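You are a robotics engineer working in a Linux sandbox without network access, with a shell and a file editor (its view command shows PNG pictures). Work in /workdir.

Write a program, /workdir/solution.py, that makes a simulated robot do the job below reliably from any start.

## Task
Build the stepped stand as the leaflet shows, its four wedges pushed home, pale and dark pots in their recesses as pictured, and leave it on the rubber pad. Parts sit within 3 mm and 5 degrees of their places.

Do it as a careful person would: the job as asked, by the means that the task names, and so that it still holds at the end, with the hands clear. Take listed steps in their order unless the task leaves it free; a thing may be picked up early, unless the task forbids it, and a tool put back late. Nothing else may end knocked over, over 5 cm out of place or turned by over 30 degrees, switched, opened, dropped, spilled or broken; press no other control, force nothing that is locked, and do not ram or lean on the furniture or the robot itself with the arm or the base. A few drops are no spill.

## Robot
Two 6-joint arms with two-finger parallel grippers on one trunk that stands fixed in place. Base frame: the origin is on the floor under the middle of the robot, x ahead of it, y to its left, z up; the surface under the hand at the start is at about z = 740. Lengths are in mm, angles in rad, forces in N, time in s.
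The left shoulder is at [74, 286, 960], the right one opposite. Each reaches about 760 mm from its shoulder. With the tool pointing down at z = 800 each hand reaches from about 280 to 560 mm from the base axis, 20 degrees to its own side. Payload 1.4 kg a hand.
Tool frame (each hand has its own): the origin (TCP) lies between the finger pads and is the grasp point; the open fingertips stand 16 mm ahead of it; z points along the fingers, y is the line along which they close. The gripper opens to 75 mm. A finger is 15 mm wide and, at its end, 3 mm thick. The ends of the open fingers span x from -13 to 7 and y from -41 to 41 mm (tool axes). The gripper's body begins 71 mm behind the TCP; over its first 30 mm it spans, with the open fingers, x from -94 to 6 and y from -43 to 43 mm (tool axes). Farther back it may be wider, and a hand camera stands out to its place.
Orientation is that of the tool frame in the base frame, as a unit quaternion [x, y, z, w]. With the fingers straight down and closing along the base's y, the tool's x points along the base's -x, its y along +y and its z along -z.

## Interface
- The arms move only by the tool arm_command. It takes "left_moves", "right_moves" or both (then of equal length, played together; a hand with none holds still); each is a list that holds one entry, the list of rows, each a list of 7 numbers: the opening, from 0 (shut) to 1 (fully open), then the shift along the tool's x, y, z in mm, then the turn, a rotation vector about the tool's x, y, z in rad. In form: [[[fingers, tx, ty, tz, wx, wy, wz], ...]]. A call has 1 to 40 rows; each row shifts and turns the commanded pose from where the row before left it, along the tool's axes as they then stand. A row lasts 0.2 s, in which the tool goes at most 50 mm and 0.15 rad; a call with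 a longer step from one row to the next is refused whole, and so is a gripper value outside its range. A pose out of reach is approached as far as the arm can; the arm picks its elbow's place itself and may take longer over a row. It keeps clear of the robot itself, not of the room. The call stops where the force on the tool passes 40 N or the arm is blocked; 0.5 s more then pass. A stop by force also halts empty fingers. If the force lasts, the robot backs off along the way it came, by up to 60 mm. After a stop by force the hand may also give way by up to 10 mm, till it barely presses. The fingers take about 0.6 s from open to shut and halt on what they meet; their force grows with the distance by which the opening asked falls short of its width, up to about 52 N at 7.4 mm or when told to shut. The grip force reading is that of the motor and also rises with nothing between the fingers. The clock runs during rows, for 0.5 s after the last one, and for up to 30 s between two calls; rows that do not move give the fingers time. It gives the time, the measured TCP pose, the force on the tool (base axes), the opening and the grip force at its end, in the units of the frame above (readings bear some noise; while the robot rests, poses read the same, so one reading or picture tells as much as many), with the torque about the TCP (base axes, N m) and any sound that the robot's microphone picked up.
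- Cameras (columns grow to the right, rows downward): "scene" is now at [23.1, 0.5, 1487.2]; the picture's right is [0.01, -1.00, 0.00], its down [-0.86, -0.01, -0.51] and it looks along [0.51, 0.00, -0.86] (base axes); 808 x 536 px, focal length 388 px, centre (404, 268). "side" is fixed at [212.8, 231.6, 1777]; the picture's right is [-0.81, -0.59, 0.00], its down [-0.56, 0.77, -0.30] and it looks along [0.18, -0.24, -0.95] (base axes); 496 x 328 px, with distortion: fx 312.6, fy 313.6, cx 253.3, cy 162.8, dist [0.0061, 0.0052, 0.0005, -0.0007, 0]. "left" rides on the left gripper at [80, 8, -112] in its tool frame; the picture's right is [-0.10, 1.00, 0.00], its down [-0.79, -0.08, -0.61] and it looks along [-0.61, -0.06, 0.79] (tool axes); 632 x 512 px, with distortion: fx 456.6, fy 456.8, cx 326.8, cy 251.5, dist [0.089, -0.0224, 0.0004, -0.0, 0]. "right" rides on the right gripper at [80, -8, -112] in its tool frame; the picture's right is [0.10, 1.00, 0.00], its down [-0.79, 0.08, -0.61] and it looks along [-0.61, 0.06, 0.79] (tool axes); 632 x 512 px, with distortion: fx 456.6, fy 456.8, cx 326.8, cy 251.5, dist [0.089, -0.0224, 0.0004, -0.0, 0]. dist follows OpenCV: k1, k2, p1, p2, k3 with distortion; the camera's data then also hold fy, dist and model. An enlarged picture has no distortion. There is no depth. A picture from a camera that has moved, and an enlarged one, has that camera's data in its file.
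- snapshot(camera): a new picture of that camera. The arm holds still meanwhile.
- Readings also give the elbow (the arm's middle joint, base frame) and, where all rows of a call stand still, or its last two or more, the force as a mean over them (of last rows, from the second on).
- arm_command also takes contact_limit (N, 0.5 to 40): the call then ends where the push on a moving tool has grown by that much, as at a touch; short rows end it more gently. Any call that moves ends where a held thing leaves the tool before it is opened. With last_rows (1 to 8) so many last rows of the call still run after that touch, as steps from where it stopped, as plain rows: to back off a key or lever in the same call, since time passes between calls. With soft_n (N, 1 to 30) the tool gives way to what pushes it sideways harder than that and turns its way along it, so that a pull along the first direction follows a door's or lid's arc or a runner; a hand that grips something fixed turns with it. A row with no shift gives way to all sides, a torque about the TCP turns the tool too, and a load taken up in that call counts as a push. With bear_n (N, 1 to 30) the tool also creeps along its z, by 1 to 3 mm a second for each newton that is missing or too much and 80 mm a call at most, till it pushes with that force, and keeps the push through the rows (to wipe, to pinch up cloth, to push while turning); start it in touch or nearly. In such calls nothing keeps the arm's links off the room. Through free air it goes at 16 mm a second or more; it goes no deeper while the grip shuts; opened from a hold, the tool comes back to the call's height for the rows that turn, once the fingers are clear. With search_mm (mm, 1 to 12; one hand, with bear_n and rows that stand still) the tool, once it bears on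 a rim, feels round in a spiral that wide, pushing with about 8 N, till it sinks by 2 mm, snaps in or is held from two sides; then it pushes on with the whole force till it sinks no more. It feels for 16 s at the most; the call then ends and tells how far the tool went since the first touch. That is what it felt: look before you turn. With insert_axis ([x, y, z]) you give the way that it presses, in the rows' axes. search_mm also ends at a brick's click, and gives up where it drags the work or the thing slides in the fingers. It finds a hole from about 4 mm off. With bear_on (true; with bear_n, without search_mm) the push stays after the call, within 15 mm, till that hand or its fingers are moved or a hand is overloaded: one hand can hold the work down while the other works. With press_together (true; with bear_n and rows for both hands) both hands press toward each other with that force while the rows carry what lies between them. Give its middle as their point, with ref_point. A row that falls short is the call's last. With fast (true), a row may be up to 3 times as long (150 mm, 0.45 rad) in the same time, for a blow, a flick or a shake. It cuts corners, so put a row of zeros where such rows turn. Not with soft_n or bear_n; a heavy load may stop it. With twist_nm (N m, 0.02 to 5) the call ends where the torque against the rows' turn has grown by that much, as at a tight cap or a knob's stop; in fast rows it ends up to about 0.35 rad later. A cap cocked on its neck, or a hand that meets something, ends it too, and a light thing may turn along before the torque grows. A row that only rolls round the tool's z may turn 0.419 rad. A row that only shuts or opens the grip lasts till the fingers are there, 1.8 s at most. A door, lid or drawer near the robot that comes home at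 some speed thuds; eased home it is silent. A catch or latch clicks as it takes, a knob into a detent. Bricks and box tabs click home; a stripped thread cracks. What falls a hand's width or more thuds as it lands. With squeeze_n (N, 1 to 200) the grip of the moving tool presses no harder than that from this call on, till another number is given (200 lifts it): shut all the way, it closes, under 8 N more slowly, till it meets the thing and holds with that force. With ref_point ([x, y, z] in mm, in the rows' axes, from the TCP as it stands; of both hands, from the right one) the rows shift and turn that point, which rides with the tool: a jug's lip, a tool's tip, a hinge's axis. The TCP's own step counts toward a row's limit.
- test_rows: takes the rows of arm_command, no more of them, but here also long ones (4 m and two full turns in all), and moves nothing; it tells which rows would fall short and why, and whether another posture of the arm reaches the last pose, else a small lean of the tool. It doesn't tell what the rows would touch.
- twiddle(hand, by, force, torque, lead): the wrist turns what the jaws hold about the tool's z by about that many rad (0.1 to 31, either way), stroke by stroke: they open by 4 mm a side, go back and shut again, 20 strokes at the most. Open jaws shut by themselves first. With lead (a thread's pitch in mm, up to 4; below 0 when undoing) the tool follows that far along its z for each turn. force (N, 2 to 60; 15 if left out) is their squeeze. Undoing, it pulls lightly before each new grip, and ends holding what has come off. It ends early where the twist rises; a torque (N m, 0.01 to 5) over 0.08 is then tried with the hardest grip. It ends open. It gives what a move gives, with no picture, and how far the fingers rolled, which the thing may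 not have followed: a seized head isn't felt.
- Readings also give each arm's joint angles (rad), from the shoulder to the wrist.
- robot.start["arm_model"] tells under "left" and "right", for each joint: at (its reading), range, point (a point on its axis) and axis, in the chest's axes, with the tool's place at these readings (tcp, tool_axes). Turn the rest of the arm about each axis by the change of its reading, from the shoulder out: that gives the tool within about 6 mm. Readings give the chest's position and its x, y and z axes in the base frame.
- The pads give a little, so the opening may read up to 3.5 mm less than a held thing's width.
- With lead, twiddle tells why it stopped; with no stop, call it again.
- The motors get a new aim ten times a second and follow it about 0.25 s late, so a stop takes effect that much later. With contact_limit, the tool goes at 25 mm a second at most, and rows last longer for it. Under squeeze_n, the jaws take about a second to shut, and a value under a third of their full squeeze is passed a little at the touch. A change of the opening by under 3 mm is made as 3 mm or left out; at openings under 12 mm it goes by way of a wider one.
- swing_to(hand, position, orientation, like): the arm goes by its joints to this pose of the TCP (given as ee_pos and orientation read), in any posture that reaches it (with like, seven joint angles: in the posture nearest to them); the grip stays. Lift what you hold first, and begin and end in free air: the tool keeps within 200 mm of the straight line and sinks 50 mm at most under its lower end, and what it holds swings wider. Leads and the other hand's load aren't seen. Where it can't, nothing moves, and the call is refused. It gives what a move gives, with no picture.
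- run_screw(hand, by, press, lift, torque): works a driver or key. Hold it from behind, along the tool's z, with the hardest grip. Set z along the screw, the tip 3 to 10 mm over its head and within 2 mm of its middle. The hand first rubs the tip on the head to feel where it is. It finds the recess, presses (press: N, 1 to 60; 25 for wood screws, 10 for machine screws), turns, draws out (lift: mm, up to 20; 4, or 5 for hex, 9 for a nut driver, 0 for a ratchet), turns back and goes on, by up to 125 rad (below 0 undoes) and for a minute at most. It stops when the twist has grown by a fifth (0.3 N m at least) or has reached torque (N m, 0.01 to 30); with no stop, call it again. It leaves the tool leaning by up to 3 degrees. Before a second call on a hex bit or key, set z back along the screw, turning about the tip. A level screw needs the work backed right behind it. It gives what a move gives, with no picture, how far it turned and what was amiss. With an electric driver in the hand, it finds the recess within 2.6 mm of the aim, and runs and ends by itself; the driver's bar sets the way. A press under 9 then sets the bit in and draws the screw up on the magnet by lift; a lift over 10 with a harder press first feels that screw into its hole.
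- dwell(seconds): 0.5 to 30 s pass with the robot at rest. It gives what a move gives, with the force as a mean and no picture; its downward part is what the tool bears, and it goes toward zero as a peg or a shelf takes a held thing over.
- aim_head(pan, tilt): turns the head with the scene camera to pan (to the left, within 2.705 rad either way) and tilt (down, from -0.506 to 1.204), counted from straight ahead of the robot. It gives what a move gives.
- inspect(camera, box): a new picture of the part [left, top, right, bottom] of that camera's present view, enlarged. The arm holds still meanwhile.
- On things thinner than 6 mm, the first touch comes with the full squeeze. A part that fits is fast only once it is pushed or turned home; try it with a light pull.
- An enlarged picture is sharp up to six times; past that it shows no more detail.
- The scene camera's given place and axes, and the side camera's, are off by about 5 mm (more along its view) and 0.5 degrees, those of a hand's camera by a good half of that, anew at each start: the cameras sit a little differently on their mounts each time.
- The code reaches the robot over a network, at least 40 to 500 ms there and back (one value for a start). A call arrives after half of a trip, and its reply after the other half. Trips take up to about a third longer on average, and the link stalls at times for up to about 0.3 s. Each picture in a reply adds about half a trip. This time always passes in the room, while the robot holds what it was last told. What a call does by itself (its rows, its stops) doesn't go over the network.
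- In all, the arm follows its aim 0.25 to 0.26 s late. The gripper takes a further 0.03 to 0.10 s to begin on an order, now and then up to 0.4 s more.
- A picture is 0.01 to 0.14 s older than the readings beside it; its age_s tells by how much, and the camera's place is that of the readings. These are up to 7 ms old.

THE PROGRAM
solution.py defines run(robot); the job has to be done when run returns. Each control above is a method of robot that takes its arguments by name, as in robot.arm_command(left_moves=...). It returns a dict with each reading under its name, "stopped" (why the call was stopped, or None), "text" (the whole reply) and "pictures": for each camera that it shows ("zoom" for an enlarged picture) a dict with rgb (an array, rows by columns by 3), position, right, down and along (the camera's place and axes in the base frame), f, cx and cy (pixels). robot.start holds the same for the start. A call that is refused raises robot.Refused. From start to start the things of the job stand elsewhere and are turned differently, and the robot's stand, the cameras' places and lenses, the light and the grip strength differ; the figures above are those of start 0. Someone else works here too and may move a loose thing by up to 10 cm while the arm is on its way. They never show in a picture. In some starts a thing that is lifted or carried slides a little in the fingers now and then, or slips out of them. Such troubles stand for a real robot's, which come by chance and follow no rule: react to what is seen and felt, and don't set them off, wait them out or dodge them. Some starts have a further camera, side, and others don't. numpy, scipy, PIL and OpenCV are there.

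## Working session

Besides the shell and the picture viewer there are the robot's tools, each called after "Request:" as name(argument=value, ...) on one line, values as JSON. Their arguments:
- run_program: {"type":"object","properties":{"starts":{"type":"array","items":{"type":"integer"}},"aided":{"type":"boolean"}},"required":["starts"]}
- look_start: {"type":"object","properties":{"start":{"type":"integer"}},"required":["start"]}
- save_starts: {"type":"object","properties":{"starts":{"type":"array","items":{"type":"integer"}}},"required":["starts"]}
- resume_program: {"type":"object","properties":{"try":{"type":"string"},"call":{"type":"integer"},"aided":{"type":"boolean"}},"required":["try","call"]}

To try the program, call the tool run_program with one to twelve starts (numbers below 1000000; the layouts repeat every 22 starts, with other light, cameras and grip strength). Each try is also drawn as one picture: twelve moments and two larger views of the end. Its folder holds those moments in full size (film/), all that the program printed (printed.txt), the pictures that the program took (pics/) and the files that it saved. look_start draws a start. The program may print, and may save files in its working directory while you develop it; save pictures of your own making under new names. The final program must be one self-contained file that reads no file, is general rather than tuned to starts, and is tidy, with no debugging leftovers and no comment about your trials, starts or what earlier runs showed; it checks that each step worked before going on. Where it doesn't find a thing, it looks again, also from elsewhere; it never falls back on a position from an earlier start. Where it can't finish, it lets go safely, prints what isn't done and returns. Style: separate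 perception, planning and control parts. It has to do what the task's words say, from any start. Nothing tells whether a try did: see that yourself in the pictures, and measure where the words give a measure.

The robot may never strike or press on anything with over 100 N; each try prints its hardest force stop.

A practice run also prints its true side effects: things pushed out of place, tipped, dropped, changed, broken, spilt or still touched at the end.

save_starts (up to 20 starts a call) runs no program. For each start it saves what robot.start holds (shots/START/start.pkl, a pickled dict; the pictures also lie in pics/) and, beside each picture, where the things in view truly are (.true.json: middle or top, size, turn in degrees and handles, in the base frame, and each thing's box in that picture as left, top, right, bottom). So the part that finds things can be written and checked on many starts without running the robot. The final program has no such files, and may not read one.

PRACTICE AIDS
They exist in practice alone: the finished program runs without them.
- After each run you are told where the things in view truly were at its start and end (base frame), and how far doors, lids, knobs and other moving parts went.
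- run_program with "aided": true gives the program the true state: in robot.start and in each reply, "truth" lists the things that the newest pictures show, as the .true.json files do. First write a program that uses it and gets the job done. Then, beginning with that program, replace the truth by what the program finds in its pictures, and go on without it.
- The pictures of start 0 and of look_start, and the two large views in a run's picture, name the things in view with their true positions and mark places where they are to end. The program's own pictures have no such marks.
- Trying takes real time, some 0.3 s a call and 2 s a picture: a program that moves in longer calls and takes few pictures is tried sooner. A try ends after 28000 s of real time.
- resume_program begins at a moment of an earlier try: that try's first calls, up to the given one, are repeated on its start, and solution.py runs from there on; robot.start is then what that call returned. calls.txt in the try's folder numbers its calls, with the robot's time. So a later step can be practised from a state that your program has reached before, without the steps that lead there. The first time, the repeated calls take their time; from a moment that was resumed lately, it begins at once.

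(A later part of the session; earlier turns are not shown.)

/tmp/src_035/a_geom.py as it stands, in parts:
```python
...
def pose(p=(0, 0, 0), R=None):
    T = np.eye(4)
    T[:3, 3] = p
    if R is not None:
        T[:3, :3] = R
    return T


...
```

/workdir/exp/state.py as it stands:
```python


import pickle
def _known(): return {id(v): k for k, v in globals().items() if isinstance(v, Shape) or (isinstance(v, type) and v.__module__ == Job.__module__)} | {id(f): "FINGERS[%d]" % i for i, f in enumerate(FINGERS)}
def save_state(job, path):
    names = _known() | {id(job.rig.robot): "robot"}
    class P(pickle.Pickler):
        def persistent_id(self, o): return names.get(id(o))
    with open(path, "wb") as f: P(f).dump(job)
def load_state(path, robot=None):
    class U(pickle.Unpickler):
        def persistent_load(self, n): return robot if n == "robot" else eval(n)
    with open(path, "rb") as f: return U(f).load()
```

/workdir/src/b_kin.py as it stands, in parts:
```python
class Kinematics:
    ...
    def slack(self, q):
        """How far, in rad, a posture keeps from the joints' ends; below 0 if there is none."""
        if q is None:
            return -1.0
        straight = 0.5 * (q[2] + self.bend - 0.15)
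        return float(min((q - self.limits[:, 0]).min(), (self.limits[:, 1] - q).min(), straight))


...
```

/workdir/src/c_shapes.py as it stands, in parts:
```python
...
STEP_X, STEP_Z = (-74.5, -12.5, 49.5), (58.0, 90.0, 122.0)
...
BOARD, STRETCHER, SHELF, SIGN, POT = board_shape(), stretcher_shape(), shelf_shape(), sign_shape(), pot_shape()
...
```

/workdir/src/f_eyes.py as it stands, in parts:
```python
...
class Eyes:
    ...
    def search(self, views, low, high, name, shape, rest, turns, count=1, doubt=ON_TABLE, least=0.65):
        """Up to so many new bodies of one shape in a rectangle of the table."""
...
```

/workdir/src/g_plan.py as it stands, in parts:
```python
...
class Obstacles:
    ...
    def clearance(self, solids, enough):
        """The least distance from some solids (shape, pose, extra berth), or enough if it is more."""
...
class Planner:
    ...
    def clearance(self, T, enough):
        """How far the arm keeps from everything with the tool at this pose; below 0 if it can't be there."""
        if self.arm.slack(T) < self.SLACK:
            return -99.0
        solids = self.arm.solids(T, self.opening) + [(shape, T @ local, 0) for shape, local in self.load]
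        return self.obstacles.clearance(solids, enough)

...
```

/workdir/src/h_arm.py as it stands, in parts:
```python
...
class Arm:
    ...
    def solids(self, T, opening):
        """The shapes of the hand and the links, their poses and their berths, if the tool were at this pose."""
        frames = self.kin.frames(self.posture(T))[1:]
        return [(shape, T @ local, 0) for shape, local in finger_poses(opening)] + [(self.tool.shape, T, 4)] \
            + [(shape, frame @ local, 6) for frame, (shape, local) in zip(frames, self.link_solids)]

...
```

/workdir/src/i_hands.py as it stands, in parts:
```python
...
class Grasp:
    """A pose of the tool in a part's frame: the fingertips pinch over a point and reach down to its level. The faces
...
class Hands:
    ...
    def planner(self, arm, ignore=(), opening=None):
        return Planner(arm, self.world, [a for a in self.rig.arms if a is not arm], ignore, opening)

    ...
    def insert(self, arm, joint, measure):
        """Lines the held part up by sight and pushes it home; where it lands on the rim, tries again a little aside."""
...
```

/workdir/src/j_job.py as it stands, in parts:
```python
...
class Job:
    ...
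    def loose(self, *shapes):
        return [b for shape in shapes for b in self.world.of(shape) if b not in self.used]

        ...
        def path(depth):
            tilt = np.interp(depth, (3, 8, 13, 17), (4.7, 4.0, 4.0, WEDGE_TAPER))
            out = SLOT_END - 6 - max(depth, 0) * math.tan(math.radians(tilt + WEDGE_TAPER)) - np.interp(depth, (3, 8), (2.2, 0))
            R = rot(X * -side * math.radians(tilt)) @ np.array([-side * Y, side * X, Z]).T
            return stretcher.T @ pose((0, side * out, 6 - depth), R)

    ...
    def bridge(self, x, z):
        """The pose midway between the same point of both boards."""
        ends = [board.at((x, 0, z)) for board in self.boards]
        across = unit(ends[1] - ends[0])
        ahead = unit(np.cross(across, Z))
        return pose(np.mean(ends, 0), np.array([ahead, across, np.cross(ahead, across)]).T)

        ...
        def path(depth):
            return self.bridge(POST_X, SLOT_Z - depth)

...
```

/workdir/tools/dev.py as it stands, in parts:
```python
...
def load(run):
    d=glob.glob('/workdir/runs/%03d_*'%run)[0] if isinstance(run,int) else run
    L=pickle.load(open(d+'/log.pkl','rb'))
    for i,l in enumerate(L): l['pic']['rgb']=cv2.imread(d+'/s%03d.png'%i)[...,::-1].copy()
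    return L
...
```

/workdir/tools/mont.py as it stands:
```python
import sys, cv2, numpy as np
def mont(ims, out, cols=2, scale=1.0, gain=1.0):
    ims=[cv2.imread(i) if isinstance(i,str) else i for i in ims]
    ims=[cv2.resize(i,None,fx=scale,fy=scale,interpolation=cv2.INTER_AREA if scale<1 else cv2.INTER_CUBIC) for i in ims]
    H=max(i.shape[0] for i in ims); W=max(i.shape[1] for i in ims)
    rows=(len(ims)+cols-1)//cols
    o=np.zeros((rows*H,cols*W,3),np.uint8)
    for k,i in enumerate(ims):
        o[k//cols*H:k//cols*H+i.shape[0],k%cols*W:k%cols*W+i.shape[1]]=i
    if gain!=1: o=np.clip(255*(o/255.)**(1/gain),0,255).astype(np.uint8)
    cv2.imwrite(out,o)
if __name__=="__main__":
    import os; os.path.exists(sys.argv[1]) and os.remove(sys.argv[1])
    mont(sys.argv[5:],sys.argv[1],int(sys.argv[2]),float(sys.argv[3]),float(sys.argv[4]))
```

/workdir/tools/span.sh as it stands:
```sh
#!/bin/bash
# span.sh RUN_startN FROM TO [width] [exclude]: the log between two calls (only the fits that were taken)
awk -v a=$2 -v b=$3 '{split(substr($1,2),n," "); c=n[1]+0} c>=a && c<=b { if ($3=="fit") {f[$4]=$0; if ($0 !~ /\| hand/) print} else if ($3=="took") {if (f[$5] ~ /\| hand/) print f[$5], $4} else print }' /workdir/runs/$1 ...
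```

```bash
cd /workdir && cat > tools/qs.py <<'E'
import pickle,sys,numpy as np
np.set_printoptions(precision=3,suppress=True,linewidth=200)
M=pickle.load(open('/workdir/runs/%s/moves.pkl'%sys.argv[1],'rb'))
for m in M:
    if m['n'] in map(int,sys.argv[2:]): print(m['n'],'q',m['q'],'goal-q',np.round(1000*(m['goal']-m['q'])) if m['goal'] is not None else None,'aim-q',np.round(1000*(m['aims'][-1]-m['q'])) if m['aims'][-1] is not None else None)
E
python3 tools/qs.py 038_start12 659 662 665 666 672 676 677 679 680 683; python3 - <<'E'
import sys; sys.path.insert(0,'/workdir/tools')
from dev import *
job=load_state('/workdir/runs/038_start12/state_643.pkl'); k=job.left.kin
print(k.limits.T, k.bend, job.left.calibration.state[6:12])
E
tools/span.sh 038_start9 822 834 130
```

```text
659 q [ 0.698  0.923  0.768  1.196  1.328 -0.853] goal-q [  0. -19.  30. -14.   1.  -1.] aim-q [ -0. -43.  45. -22.  -1.  -1.]
662 q [ 0.691  0.944  0.728  1.206  1.333 -0.859] goal-q [-3. -1. 15. -6. -0. -1.] aim-q [ -4. -16.  24.  -6.   2.  -6.]
665 q [ 0.693  0.948  0.74   1.203  1.337 -0.862] goal-q [-1. -7.  7. -5. -5.  2.] aim-q [  2. -39.  51. -25.  -1.   3.]
666 q [ 0.695  0.937  0.777  1.176  1.333 -0.857] goal-q [-3.  0. -8.  4. -1. -3.] aim-q [ -1. -32.  36. -16.  -2.   0.]
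672 q [ 0.689  0.932  0.817  1.136  1.332 -0.857] goal-q [-1.  4.  2. -2. -1. -4.] aim-q [-4. -3. 53. -3.  7. -9.]
676 q [ 0.705  1.038  0.543  1.337  1.377 -0.855] goal-q [  2. -13.  36. -21.  -2.   2.] aim-q [  0. -35.  66. -31.   3.   5.]
677 q [ 0.709  1.03   0.559  1.321  1.377 -0.852] goal-q [-2. -6. 21. -6. -2. -1.] aim-q [  1. -46.  69. -36.  -1.   2.]
679 q [ 0.709  1.016  0.565  1.309  1.374 -0.85 ] goal-q [-3.  7. 18.  5.  1. -4.] aim-q [ -6. -47.  65. -44.  -2.  -7.]
680 q [ 0.707  1.005  0.595  1.286  1.372 -0.85 ] goal-q [-3.  8. 26. -0.  3. -4.] aim-q [ -6. -46.  74. -50.   0. -10.]
683 q [ 0.705  1.018  0.581  1.297  1.374 -0.852] goal-q [ -3.  -2.  33. -10.   1.  -1.] aim-q [ -9. -51.  80. -58.   2.  -9.]
[[-2.58 -1.54  0.03 -1.54  0.03 -2.06]
 [ 3.02  2.06  3.05  1.54  3.11  2.06]] -0.24026698450452422 [-0.    0.02 -0.    0.02 -0.03  0.01]
[822] l 5 at [393.4 -31.4 886.7] miss [-0.6 1.6 -2.9] F [-0.1 -0.1 4.3] o 57.10
[822] drive 3.90 7.89 [0.7 -1.7 -0 ] [-0.1 0.1 0.1] [-0.1 -0.1 4.3]
[823] l 4 at [392 -30.3 887.5] miss [0.7 0.7 -0.1] F [1.4 -1.6 -0.9] o 57.10
[825] fit 416 350/0.79 665/0.78 | hand 284/0.73 d[0.4 0.7 0.2] [-0 -0 -0]; shelf 284/0.73 d[0.1 -0.3 1.8] [-3.2 -0 0.1]; stand 530
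[825] driven again 5.39 
[826] l 6 at [392.9 -31.7 892 ] miss [-0.2 1.5 -8.1] F [-1 1.1 0 ] o 57.10
[826] drive 0.00 2.31 [0.5 -1.8 -0 ] [0.9 0.7 -0.1] [-1 1.1 0 ]
[827] l 5 at [392.6 -31.8 890.2] miss [0.1 1.6 -1.6] F [-1.6 1.8 1 ] o 57.10
[827] drive 3.00 4.21 [0.2 -1.8 -0 ] [0.7 0.5 -0.1] [-1.6 1.8 1 ]
[828] l 5 at [393.1 -31.3 886.7] miss [-0.3 1 0.2] F [-1.5 1.5 2.2] o 57.10
[828] drive 4.80 8.30 [0.4 -1.1 -0 ] [-0.2 -0 0.1] [-1.5 1.5 2.2]
[829] l 5 at [393.1 -30.8 886.4] miss [-0.3 0.5 -2.4] F [1.4 -0.4 6 ] o 57.10
[829] drive 4.80 8.49 [0.4 -0.6 -0 ] [-0.1 0.3 0.1] [1.4 -0.4 6 ]
[830] l 4 at [392.2 -30.4 887.4] miss [0.5 0.3 -0.1] F [1.3 0 0.6] o 57.10
[832] fit 417 338/0.81 614/0.78 | hand 253/0.70 d[-0.2 -0.1 -0 ] [-0 -0.1 -0 ]; shelf 253/0.70 d[-0 -0.5 1.8] [-3.2 0 0 ]; stand 4
[832] driven again 5.55 
[832] TROUBLE a place is out of reach
[832] > recover 
[833] l 2 at [392.4 -30.2 887.5] miss [-0.3 -0.4 -0.1] F [2.8 -1.9 1.2] o 57.10
[834] l 3 at [391.7 -29.8 888.4] miss [0.7 -0.5 -0.8] F [-4.6 4.8 -1.4] o 57.10
```

```bash
cd /workdir && python3 - <<'E'
import pickle
T=pickle.load(open('runs/038_start12/truths.pkl','rb'))
for t in T:
    if t[0] in (250,330,420,530,531,532,533,660,661,675):
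        print(t[0],[(x['centre'],x.get('tilt'),x.get('size')) for x in t[3] if 'board' in x['name']])
print([x for x in T[-1][3] if 'board' in x['name']][0])
E
python3 tools/mont.py /tmp/m.png 2 1.0 1.0 runs/038_start12/f329_0.jpg runs/038_start12/f329_1.jpg
```

```text
420 [([405.0, -154.0, 847.0], 90, [211.0, 205.0, 12.0]), ([404.0, 17.0, 847.0], 90, [211.0, 205.0, 12.0])]
531 [([406.0, -153.0, 847.0], 90, [211.0, 205.0, 12.0]), ([404.0, 18.0, 847.0], 90, [211.0, 205.0, 12.0])]
533 [([406.0, -153.0, 847.0], 90, [211.0, 205.0, 12.0]), ([404.0, 18.0, 847.0], 90, [211.0, 205.0, 12.0])]
660 [([405.0, -153.0, 847.0], 90, [211.0, 205.0, 12.0]), ([404.0, 18.0, 847.0], 90, [211.0, 205.0, 12.0])]
661 [([405.0, -153.0, 847.0], 90, [211.0, 205.0, 12.0]), ([404.0, 18.0, 847.0], 90, [211.0, 205.0, 12.0])]
675 [([405.0, -153.0, 847.0], 90, [211.0, 205.0, 12.0]), ([404.0, 18.0, 847.0], 90, [211.0, 205.0, 12.0])]
{'name': 'stepped side board', 'centre': [412.0, -154.0, 847.0], 'size': [211.0, 205.0, 12.0], 'yaw': 1.0, 'tilt': 90, 'foot_top_z': [744.0, 949.0]}
```

View /tmp/m.png

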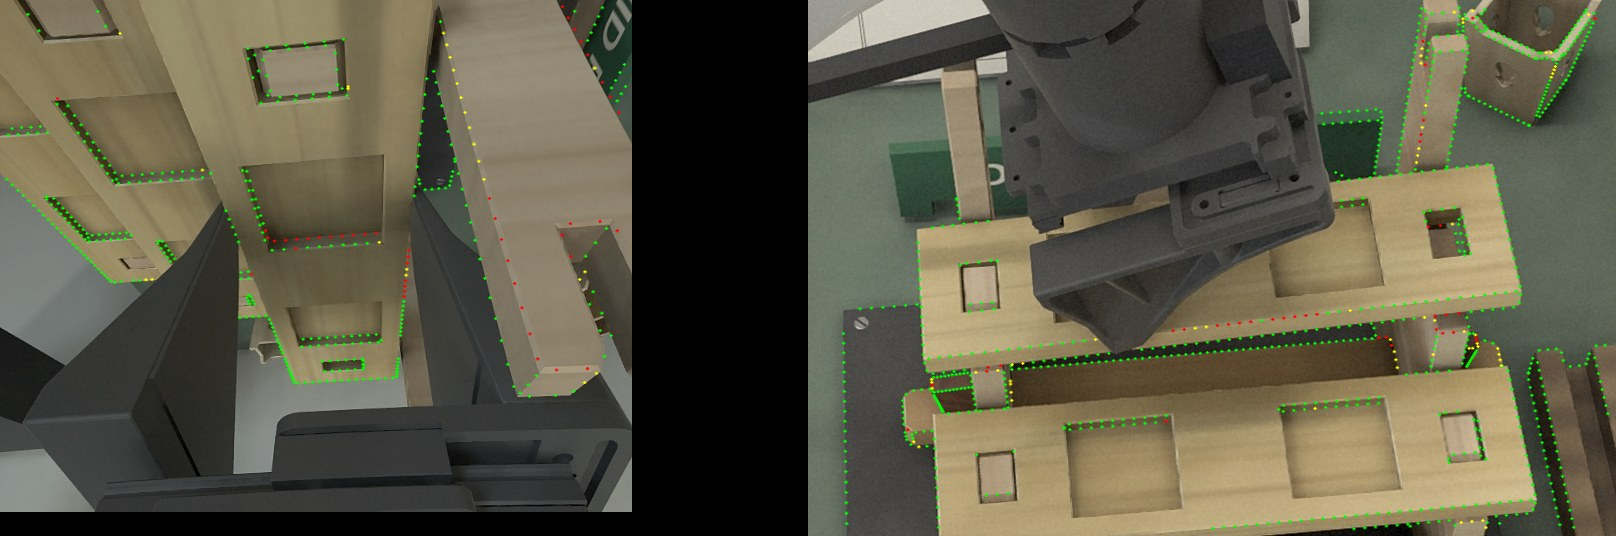

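```bash
cd /workdir && cat > tools/ins.py <<'E'
"""ins.py RUN [kinds]: line-ups and drives of each insertion"""
import re,sys,glob
for d in sorted(glob.glob('/workdir/runs/%s*'%sys.argv[1])):
    out=[]; n=0; F=0
    for l in open(d+'/log.txt'):
        if 'STATE' in l: out.append([l.split('STATE ')[1].split()[0][:2]])
        elif 'NOTE line' in l: n+=1
        elif 'NOTE drive ' in l: F=max(F,float(l.split()[4]))
        elif 'NOTE driven' in l:
            out[-1].append(('+' if 'again' in l else '%d>'%n)+'%.0f'%float(re.search(r'driven (again )?(\S+)',l)[2])+('/%.0fN'%F if out[-1][0]=='we' else '')); n=0; F=0
    print(d.split('start')[-1]+':',' '.join(o[0]+':'+','.join(o[1:9]) for o in out if len(o)>1 and (len(sys.argv)<3 or o[0] in sys.argv[2].split(','))))
E
python3 tools/ins.py 038 st,we; python3 tools/ins.py 038 sh,si,po
```

```text
1: st:2>20 st:3>22 we:2>20/13N
10: st:4>22 st:5>31 we:2>19/13N we:1>-1/9N,3>11/13N,+18/17N we:1>17/13N we:1>21/13N
11: st:3>23 st:1>0,3>26 we:5>17/13N,+17/17N we:2>17/13N we:5>-1/9N,3>19/13N we:6>21/13N
12: st:6>22 st:3>35 we:1>19/13N we:1>19/13N we:4>20/13N we:1>20/13N
2: st:1>1,3>21 st:4>28 we:1>20/13N we:1>16/13N,+16/17N,+17/21N we:2>20/13N we:1>17/13N
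3: st:1>0,1>19 st:2>-1,1>-0,4>19 we:3>19/13N we:2>16/13N,+17/17N
4: st:5>27 st:1>0,1>33 we:2>-3/9N,2>20/13N we:1>20/13N we:2>0/9N,4>15/13N,+19/17N we:1>19/13N
7: st:1>21 st:2>-2,1>0,2>31 we:1>20/13N we:2>18/13N we:4>18/13N we:1>20/13N
8: st:2>22 st:3>33 we:2>19/13N we:1>20/13N we:3>-2/9N,1>-0/9N,4>-3/9N,3>15/13N,+19/17N we:1>-1/9N,6>-1/9N,6>-2/9N,1>18/13N
9: st:1>0,5>21 st:3>-1,1>0,2>20 we:1>17/13N we:2>20/13N we:4>-1/9N,3>18/13N we:1>15/13N,+16/17N,+17/21N,+18/25N
1: 
10: sh:1>10 sh:2>10 sh:3>8,+10 si:2>18,1>9 po:2>5 po:2>5 po:3>-1,1>4 po:2>0,1>0,2>1,2>1,1>5 po:2>-0,1>4 po:1>4
11: sh:3>10 sh:1>1,2>10 sh:3>10 si:1>17,2>-1,3>9 po:1>4 po:2>1
12: sh:1>10 sh:6>5,3>10 sh:1>5,6>-6,6>-6,6>-5,6>-5,6>-5,6>-1,6>-2
2: sh:1>10 sh:2>10 sh:3>7,+10 si:1>18,2>9 po:3>1,1>1,1>4 po:2>4 po:1>5 po:1>5 po:2>-1,1>4 po:2>2,1>4
3: 
4: sh:4>10 sh:2>10 sh:3>10 si:2>18,1>2,2>-2,3>-2,1>-0,1>-1,2>-1,1>-2
7: sh:1>10 sh:1>10 sh:3>10 si:1>17,1>9 po:1>5 po:2>5 po:2>4
8: sh:2>10 sh:3>10 sh:3>10 si:2>21,1>9 po:2>4 po:1>5 po:1>1,3>5 po:3>5 po:3>3 po:4>5
9: sh:2>2,2>10 sh:2>1,1>1,1>1,1>0,2>9 sh:3>5,2>4,1>-2,3>5,+5,+6
```

```bash
cd /workdir/tools && cat > t9.py <<'E'
from dev import *
L=pickle.load(open('layouts.pkl','rb'))
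try: print(sorted({tuple(np.round([T for n,T in v if n=='pad'][0][:2,3],-1).astype(int).tolist()) for v in L.values()}))
except Exception as e: print(type(L),e, str(list(L.items())[0])[:300])
job=load_state('/workdir/runs/038_start12/state_643.pkl'); arm=job.left
part=job.loose(SHELF)[0]; P=job.hands.planner(arm,[part],72)
path=lambda d: job.bridge(STEP_X[2],STEP_Z[2]+10-d)
for y in (-10,10,25,35,50,65):
    row=[]
    for lean in range(10,55,5):
        g=Grasp((0,y,1.5),-Y,58,lean)
        Ts=[path(-10)@pose(-6*X)@g.T,path(10)@g.T]
        row.append('%2d:%.2f/%2.0f'%(lean,min(map(arm.slack,Ts)),min(P.obstacles.clearance(arm.solids(T,72),12) if arm.slack(T)>0 else -9 for T in Ts)))
    print('%3d'%y,' '.join(row))
E
python3 t9.py 2>&1 | cut -c1-200
```

```text
<class 'dict'> not enough values to unpack (expected 2, got 1) (0, {'p': array([415.,   0.]), 'cam': array([[  -0.  ,   -0.86,    0.5 ,   26.14],
       [  -1.  ,   -0.  ,   -0.  ,   -0.05],
       [   0.  ,   -0.5 ,   -0.86, 1486.79],
       [   0.  ,    0.  ,    0.  ,    1.  ]]), 'sh': [(0.7697447299957275, array([[  1. ,   0. ,   0. , 402.5],
       [  0. , 
-10 10:-1.00/-9 15:-1.00/-9 20:-1.00/-9 25:0.08/12 30:0.22/10 35:0.31/10 40:0.38/10 45:0.44/ 7 50:0.50/ 1
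 10 10:-1.00/-9 15:-1.00/-9 20:0.04/12 25:0.19/11 30:0.28/ 9 35:0.36/ 2 40:0.42/-5 45:0.48/-7 50:0.53/-13
 25 10:-1.00/-9 15:-1.00/-9 20:0.15/11 25:0.25/ 5 30:0.33/-0 35:0.39/-8 40:0.45/-3 45:0.50/-4 50:0.55/-5
 35 10:-1.00/-9 15:0.06/11 20:0.19/ 5 25:0.28/-2 30:0.35/-1 35:0.41/-4 40:0.47/-5 45:0.52/-5 50:0.57/-9
 50 10:-1.00/-9 15:0.15/-1 20:0.25/-2 25:0.32/-3 30:0.39/-7 35:0.44/-9 40:0.49/-8 45:0.54/-8 50:0.58/-8
 65 10:0.11/-4 15:0.22/-6 20:0.29/-6 25:0.36/-7 30:0.42/-9 35:0.47/-8 40:0.51/-8 45:0.56/-9 50:0.60/-9
```

```bash
cd /workdir && grep -n "STATE sign" runs/038_start4/log.txt | head -2; N=44 tools/span.sh 038_start4 745 800 125 "> |\] [lr] [0-9]"
```

```text
1508:[727 1175s] STATE sign step 17
[746] fit 384 104/0.81 590/0.88 | hand 202/0.89 d[-0.4 -0.3 -0.7] [-0.3 -0 -0 ]; sign 202/0.89 d[0 -0 0.1] [0 -0.1 -0 ]; stan
[746] line [-2.4 -0.5 -0 ] 0.55
[747] l 8 at [494.9 11 989.2] miss [-0.2 0.7 0.8] F [0 -0.1 -0.7] o 5.20
[749] fit 386 111/0.79 587/0.89 | hand 208/0.89 d[0 -0.2 -0.2] [-0 -0 0]; sign 208/0.89 d[-0 -0.2 -0 ] [0.1 -0.1 0 ]; stand 2
[749] line [-0 -0.6 0 ] -0.45
[750] l 6 at [494.5 12.3 981.7] miss [0.3 -0.5 1.5] F [2.2 -0.7 0.4] o 5.20
[750] drive 0.00 7.08 [-0.4 0.5 -0 ] [-0.1 -0.3 -0.2] [2.2 -0.7 0.4]
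[751] l 6 at [494.7 12.3 977.5] miss [0.1 -0.4 -1.9] F [1.2 0 0.8] o 5.20
[751] drive 0.00 11.23 [-0.1 0.4 -0 ] [-0 -0.1 -0.1] [1.2 0 0.8]
[752] l 6 at [494.3 12.1 971.9] miss [0.5 -0.2 -0.2] F [0.3 1.1 -0.5] o 5.20
[752] drive 0.00 16.81 [-0.6 0.1 -0 ] [0.1 -0.2 -0.1] [0.3 1.1 -0.5]
[753] l 6 at [494.3 12 971.8] miss [0.4 -0.1 -0.1] F [0 -0.4 -0.4] o 5.20
[753] drive 0.00 16.87 [-0.6 0.1 -0 ] [0.1 -0.2 -0.1] [0 -0.4 -0.4]
[754] l 4 at [494.2 11.9 971.5] miss [0.5 -0 0.4] F [0.3 -0.4 0 ] o 5.20
[756] fit 388 107/0.80 594/0.89 | hand 167/0.90 d[0.9 0.5 -0.8] [-0.1 -0.2 -0.1]; sign 167/0.90 d[0.1 0.2 -0.5] [0.2 -0 -0 ];
[756] driven 17.97 
[757] l 3 at [494.8 13.4 971.4] miss [-0.1 -1.6 0.7] F [-0.1 0.7 -0.2] o 5.20
[758] l 8 at [495 12.1 970.8] miss [-0.3 -0.2 -2.4] F [0.9 0 -0.2] o 5.20
[760] fit 390 106/0.81 593/0.89 | hand 169/0.90 d[-0.6 -0.3 0 ] [-0 -0.1 0 ]; sign 169/0.90 d[0.1 -0.1 -0.2] [0.2 -0.1 0 ]; s
[760] line [0.3 -0.2 0 ] -3.99
[761] l 6 at [494.6 9.8 966.9] miss [0.1 2.2 -1.7] F [1 0.4 1.7] o 5.20
[761] drive 0.00 0.06 [-0 -2.5 -0 ] [0.4 0.1 -0 ] [1 0.4 1.7]
[762] l 6 at [494.6 9.9 966.1] miss [0.1 2.2 -4.9] F [4.2 -0.1 2.3] o 5.20
[762] drive 0.00 0.80 [-0.1 -2.6 -0 ] [0.6 0.3 0.3] [4.2 -0.1 2.3]
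[763] l 5 at [495.1 11.5 962.9] miss [-0.4 0.5 -0.4] F [-0.1 -0.1 2.9] o 5.20
[763] drive 3.00 3.84 [0.4 -1.2 -0 ] [0.9 0.1 0.1] [-0.1 -0.1 2.9]
[764] l 5 at [495.1 11.8 963.2] miss [-0.4 -0.1 -3.5] F [-1.4 0.4 3 ] o 5.20
[764] drive 3.00 3.79 [0.5 -0.6 -0 ] [0.5 0.3 0.2] [-1.4 0.4 3 ]
[765] l 4 at [494.7 10.5 963.7] miss [-0 1.5 0.3] F [1.9 0 0.3] o 5.20
[767] fit 392 115/0.80 595/0.89 | hand 168/0.91 d[0.5 -0.1 -0.6] [-0.1 -0.1 0.1]; sign 168/0.91 d[0.1 -0.9 0.7] [-1.1 -0 0.1]
[767] driven 2.26 
[768] l 4 at [494.2 10.7 973.6] miss [0.6 0.3 -0.5] F [-0.7 0.1 -1.2] o 5.20
[769] l 8 at [494.1 10.5 970.2] miss [0.7 0.5 -1.9] F [0.1 0.6 -0.1] o 5.20
[771] fit 394 114/0.78 596/0.89 | hand 168/0.89 d[0.4 -0.1 -0.6] [-0.1 -0 -0 ]; sign 168/0.89 d[0.1 -0.1 -0 ] [0 -0 -0]; stan
[771] line [-0.5 -0.7 0 ] -3.06
[772] l 8 at [495.3 12.7 969.1] miss [-0.6 -0.6 -0.7] F [-0.2 0.2 -0.1] o 5.20
[774] fit 396 122/0.76 594/0.89 | hand 171/0.89 d[-0.1 -0.2 0.1] [0 -0 -0.1]; sign 171/0.89 d[0 -0.2 -0.1] [0.1 -0 0 ]; stand
[774] line [0.5 0.1 0 ] -1.96
[775] l 6 at [494.9 11.6 968.2] miss [-0.2 1 -5.1] F [0 -1.1 2.7] o 5.20
[775] drive 0.00 -1.38 [0.3 -1.4 0 ] [0.7 0.1 -0 ] [0 -1.1 2.7]
[776] l 5 at [495.5 13.4 967 ] miss [-0.7 -0.9 -2.5] F [-0.4 0.1 5.1] o 5.20
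[776] drive 3.00 0.13 [1.2 0.8 -0 ] [0 0.3 -0.4] [-0.4 0.1 5.1]
[777] l 4 at [494.6 12.7 969 ] miss [0.1 -0.1 -1.4] F [-1.4 -0.1 0.7] o 5.20
[779] fit 398 118/0.77 586/0.89 | hand 172/0.89 d[-0 -0.2 0.1] [-0 0 0]; sign 172/0.89 d[-0 0.1 -0 ] [0.2 0 0 ]; stand 323/0.
```

```bash
cd /workdir && python3 tools/mont.py /tmp/m.png 2 0.9 1.0 runs/038_start4/f398_0.jpg runs/038_start4/f398_1.jpg; sed -n '/STATE sign/,/TROUBLE/p' runs/038_start4/log.txt | grep -E "NOTE (line|drive )" | sed 's/  */ /g; s/\[ /[/g; s/NOTE//' | cut -c1-46 | tail -22 | paste - - 
```

```text
[801 1294s]  drive 3.00 2.47 [-0.4 -4.2 -0. ] 	[808 1300s]  line [-0.4 0.4 0. ] -1.18
[809 1303s]  drive 0.00 0.86 [0.1 -2.3 -0. ] [	[810 1305s]  drive 0.00 1.32 [-0.1 -3.3 -0. ] 
[811 1307s]  drive 3.00 2.30 [-0.3 -2.9 -0. ] 	[812 1309s]  drive 4.50 4.00 [-0. -1.7 -0. ] [
[820 1317s]  line [0.1 -2.8 0. ] -1.86	[823 1320s]  line [0.2 -0.1 0. ] -2.61
[824 1324s]  drive 0.00 -0.97 [0.3 0.9 0. ] [0	[825 1325s]  drive 3.00 0.13 [1. 3.2 -0. ] [-0
[833 1333s]  line [-0.2 -0.4 -0. ] -4.77	[834 1336s]  drive 0.00 -0.92 [-0.1 -3.5 0. ] 
[835 1338s]  drive 0.00 -0.55 [0.5 -4. 0. ] [0	[836 1340s]  drive 3.00 0.72 [0.5 -2.8 -0. ] [
[843 1347s]  line [0.3 1.1 0. ] -1.68	[846 1350s]  line [0.2 1.1 0. ] -0.51
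[849 1354s]  line [-0.1 0.2 0. ] -0.32	[850 1357s]  drive 0.00 1.06 [-0.1 -3. -0. ] [
[851 1359s]  drive 3.00 2.45 [0. -3.3 -0. ] [0	[852 1361s]  drive 6.00 7.98 [-0.4 -0. -0. ] [
[853 1362s]  drive 6.00 7.56 [-0.2 -0. -0. ] [	[854 1364s]  drive 6.60 7.95 [0.1 0.6 -0. ] [-
```

View /tmp/m.png

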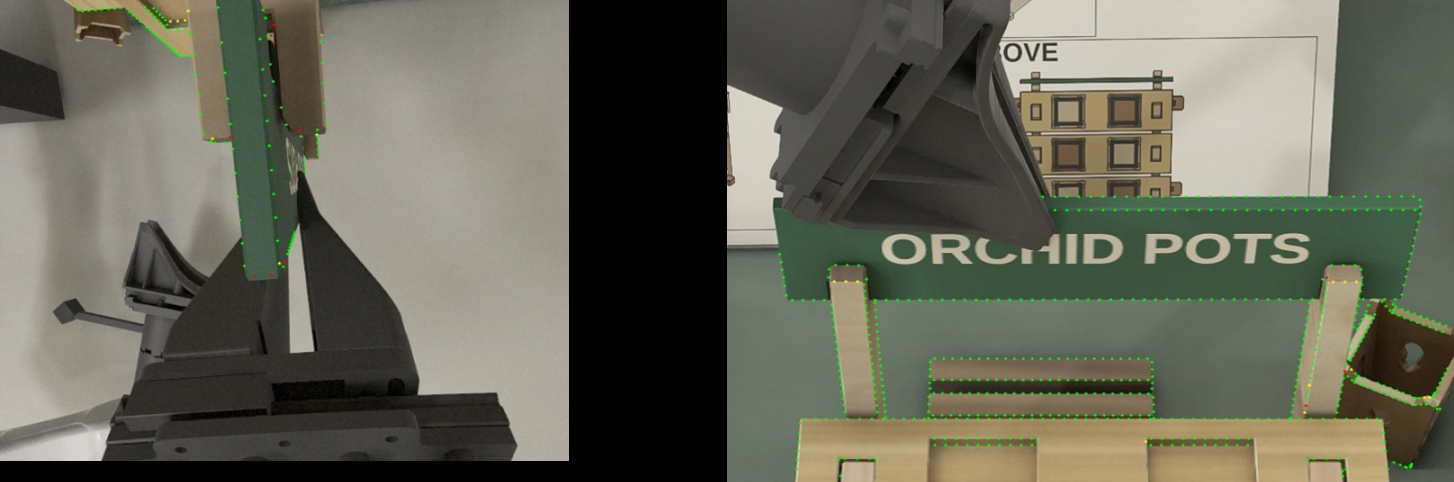

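```bash
cd /workdir && for r in 7:819 11:922 8:861 2:922 10:1092 3:439 4:1483; do s=${r%:*}; c=${r#*:}; echo == $s; awk -v a=$((c-3)) -v b=$c '{split(substr($1,2),n," "); c=n[1]+0} c>=a && c<=b && $3=="fit"' runs/038_start$s/log.txt | sed 's/  */ /g; s/\[ /[/g; s/ [0-9]*s\]/]/; s/ [0-9.]*s / /;s/\([0-9]\)\. /\1 /g; s/\([0-9]\)\.\]/\1]/g' | cut -c1-150 | tail -3; done
```

```text
== 7
[817] fit 425 621/0.64 | hand 149/0.43 d[-0 -0.7 -0.1] [-0.2 -0.1 -0.1]; pot 149/0.43 d[1.8 -0.5 -0.2] [-0.7 -1.2 0.6]; stand 416/0.65 d[-0.3 -0.4 -0 
[819] fit 426 613/0.63 800/0.71 | hand 191/0.39 d[0.1 -0.3 -0.1] [-0.1 -0.2 -0.1]; pot 191/0.39 d[-0.3 -0 0 ] [0 0.1 -0.1]; stand 1002/0.67 d[-0.4 -0.
[819] fit 427 614/0.63 802/0.71 | hand 193/0.38 d[0.1 -0.4 -0.1] [-0.1 -0.2 -0.1]; pot 193/0.38 d[-0.5 -0.2 0.3] [-0.2 -0 -0.3]; stand 1003/0.66 d[-0.
== 11
[920] fit 479 737/0.72 | hand 142/0.52 d[0.5 -0.3 0 ] [0 0 -0.1]; pot 142/0.52 d[2 -0.4 0.5] [-0.3 -1.9 -0.1]; stand 470/0.71 d[-0.4 -0.1 -0 ] [0 0 0.
[922] fit 480 729/0.70 812/0.68 | hand 173/0.39 d[-0.1 -0.2 0.4] [0.1 0 0 ]; pot 173/0.39 d[0.2 0.1 -0 ] [0 -0.2 0 ]; stand 1059/0.70 d[0.4 -0.1 0 ] [
[922] fit 481 744/0.69 820/0.69 | hand 189/0.39 d[-0.1 -0.1 0.3] [0.1 0.1 0.1]; pot 189/0.39 d[1.5 1.5 0.5] [2.1 -2 -0.8]; stand 1065/0.70 d[0.4 -0.1 
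== 8
[859] fit 435 650/0.72 | hand 134/0.49 d[0.1 0.6 0 ] [-0.1 0.1 -0.2]; pot 134/0.49 d[-2.5 -0.1 -0.7] [-0.1 2.7 0.3]; stand 500/0.75 d[0.1 0.5 0 ] [0 -
[861] fit 436 645/0.71 453/0.66 | hand 174/0.43 d[0.1 0.4 -0.1] [-0.1 0 -0.1]; pot 174/0.43 d[-0.3 -0.2 0.1] [-0.3 0.2 -0 ]; stand 778/0.70 d[0 0 0] [
[861] fit 437 646/0.71 453/0.66 | hand 174/0.45 d[0.1 0.3 -0.1] [-0.1 0 -0.1]; pot 174/0.45 d[-0.5 -1 0.3] [-0.9 0.1 -0.5]; stand 779/0.70 d[0.1 0 0 ]
== 2
[920] fit 482 71/0.90 | hand 71/0.90 d[0 0 0] [0 0 0]; pot 71/0.90 d[-3.5 0.4 2.3] [0.5 2.1 -0.2]
[922] fit 483 58/0.89 149/0.93 | hand 100/0.91 d[-0.1 -2.1 0.5] [0.1 -0 -0 ]; pot 100/0.91 d[-1.9 0.3 2.1] [0.4 0.5 -0.4]
[922] fit 484 72/0.90 150/0.93 | hand 115/0.91 d[-0.7 -2.7 -0.8] [0.3 -0.4 -0.1]; pot 115/0.91 d[-3.4 0.3 2.3] [0.5 2 -0.4]
== 10
[1090] fit 560 78/0.89 | hand 78/0.89 d[0 0 0] [0 0 0]; pot 78/0.89 d[-2.8 -0.6 1.3] [-0.6 2.5 0.3]
[1092] fit 561 55/0.90 127/0.55 | hand 146/0.57 d[-0.6 0.6 0.6] [-0.1 -0.1 0 ]; pot 146/0.57 d[-1.1 -0.3 1.1] [-0.4 0.5 0.6]
[1092] fit 562 58/0.90 129/0.89 | hand 151/0.88 d[2.1 5.6 -1.9] [-0.6 -0.6 0.5]; pot 151/0.88 d[-1.4 -0.4 1.2] [-0.5 0.7 0.4]
== 3
[437] fit 219 202/0.31 469/0.85 | hand 52/0.43 d[-4.8 -3.9 -4 ] [0.6 -0.6 0.6]; wedge 52/0.43 d[4.5 0 -4.1] [0.4 -1.6 0.5]; stand 559/0.78 d[0.1 0.8 -
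[439] fit 220 164/0.31 470/0.85 | hand 42/0.47 d[-0.7 0.7 1.8] [-0 -0 0.4]; wedge 42/0.47 d[-0.2 -0.2 0 ] [-0.3 0.2 0 ]; stand 504/0.82 d[0.2 0.4 0 ] 
[439] fit 221 192/0.20 472/0.84 | hand 70/0.36 d[-0.3 -4.6 -2 ] [0.4 0.2 0.1]; wedge 70/0.36 d[11.2 -0.3 2.9] [-0.8 -11.2 2.9]; stand 524/0.76 d[-0.3 
== 4
[1481] fit 711 60/0.88 592/0.89 | hand 163/0.93 d[0.3 0.4 1.3] [-0.1 0.5 -0.3]; sign 163/0.93 d[-0 0.2 0.2] [-0.1 -0 -0.1]; stand 276/0.87 d[-0.1 -0.3
[1483] fit 712 58/0.83 589/0.89 | hand 161/0.93 d[-0.1 -0.1 0.7] [0.1 0 0 ]; sign 161/0.93 d[0 0.1 -0.1] [0.1 -0 -0.1]; stand 272/0.87 d[-0.1 0.2 0 ] 
[1483] fit 713 57/0.82 590/0.89 | hand 160/0.93 d[0.1 -0 0.8] [0.2 0.1 -0 ]; sign 160/0.93 d[0.2 0.1 0 ] [-0 -0.1 0 ]; stand 273/0.86 d[-0.1 0.2 0 ] [
```

```bash
cd /workdir && ls && wc -l src/*.py && cat tools/build.sh && ls runs | tail -20
```

```text
exp
old
pics
runs
shots
solution.py
src
start0
tools
    73 src/a_geom.py
   150 src/b_kin.py
   214 src/c_shapes.py
   274 src/d_vision.py
    61 src/e_find.py
   192 src/f_eyes.py
   154 src/g_plan.py
   178 src/h_arm.py
   255 src/i_hands.py
   687 src/j_job.py
  2238 total
#!/bin/sh
# build.sh [dev [extra files]] : solution.py from src (with the development harness if "dev")
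cd /workdir
if [ "$1" = dev ]; then shift; cat src/*.py exp/state.py exp/debug.py "$@" > solution.py; else cat src/*.py > solution.py; fi
python3 -m py_compile solution.py && rm -rf __pycache__
037_start0
037_start1
037_start10
037_start13
037_start2
037_start3
037_start4
037_start7
037_start8
037_start9
038_start1
038_start10
038_start11
038_start12
038_start2
038_start3
038_start4
038_start7
038_start8
038_start9
```

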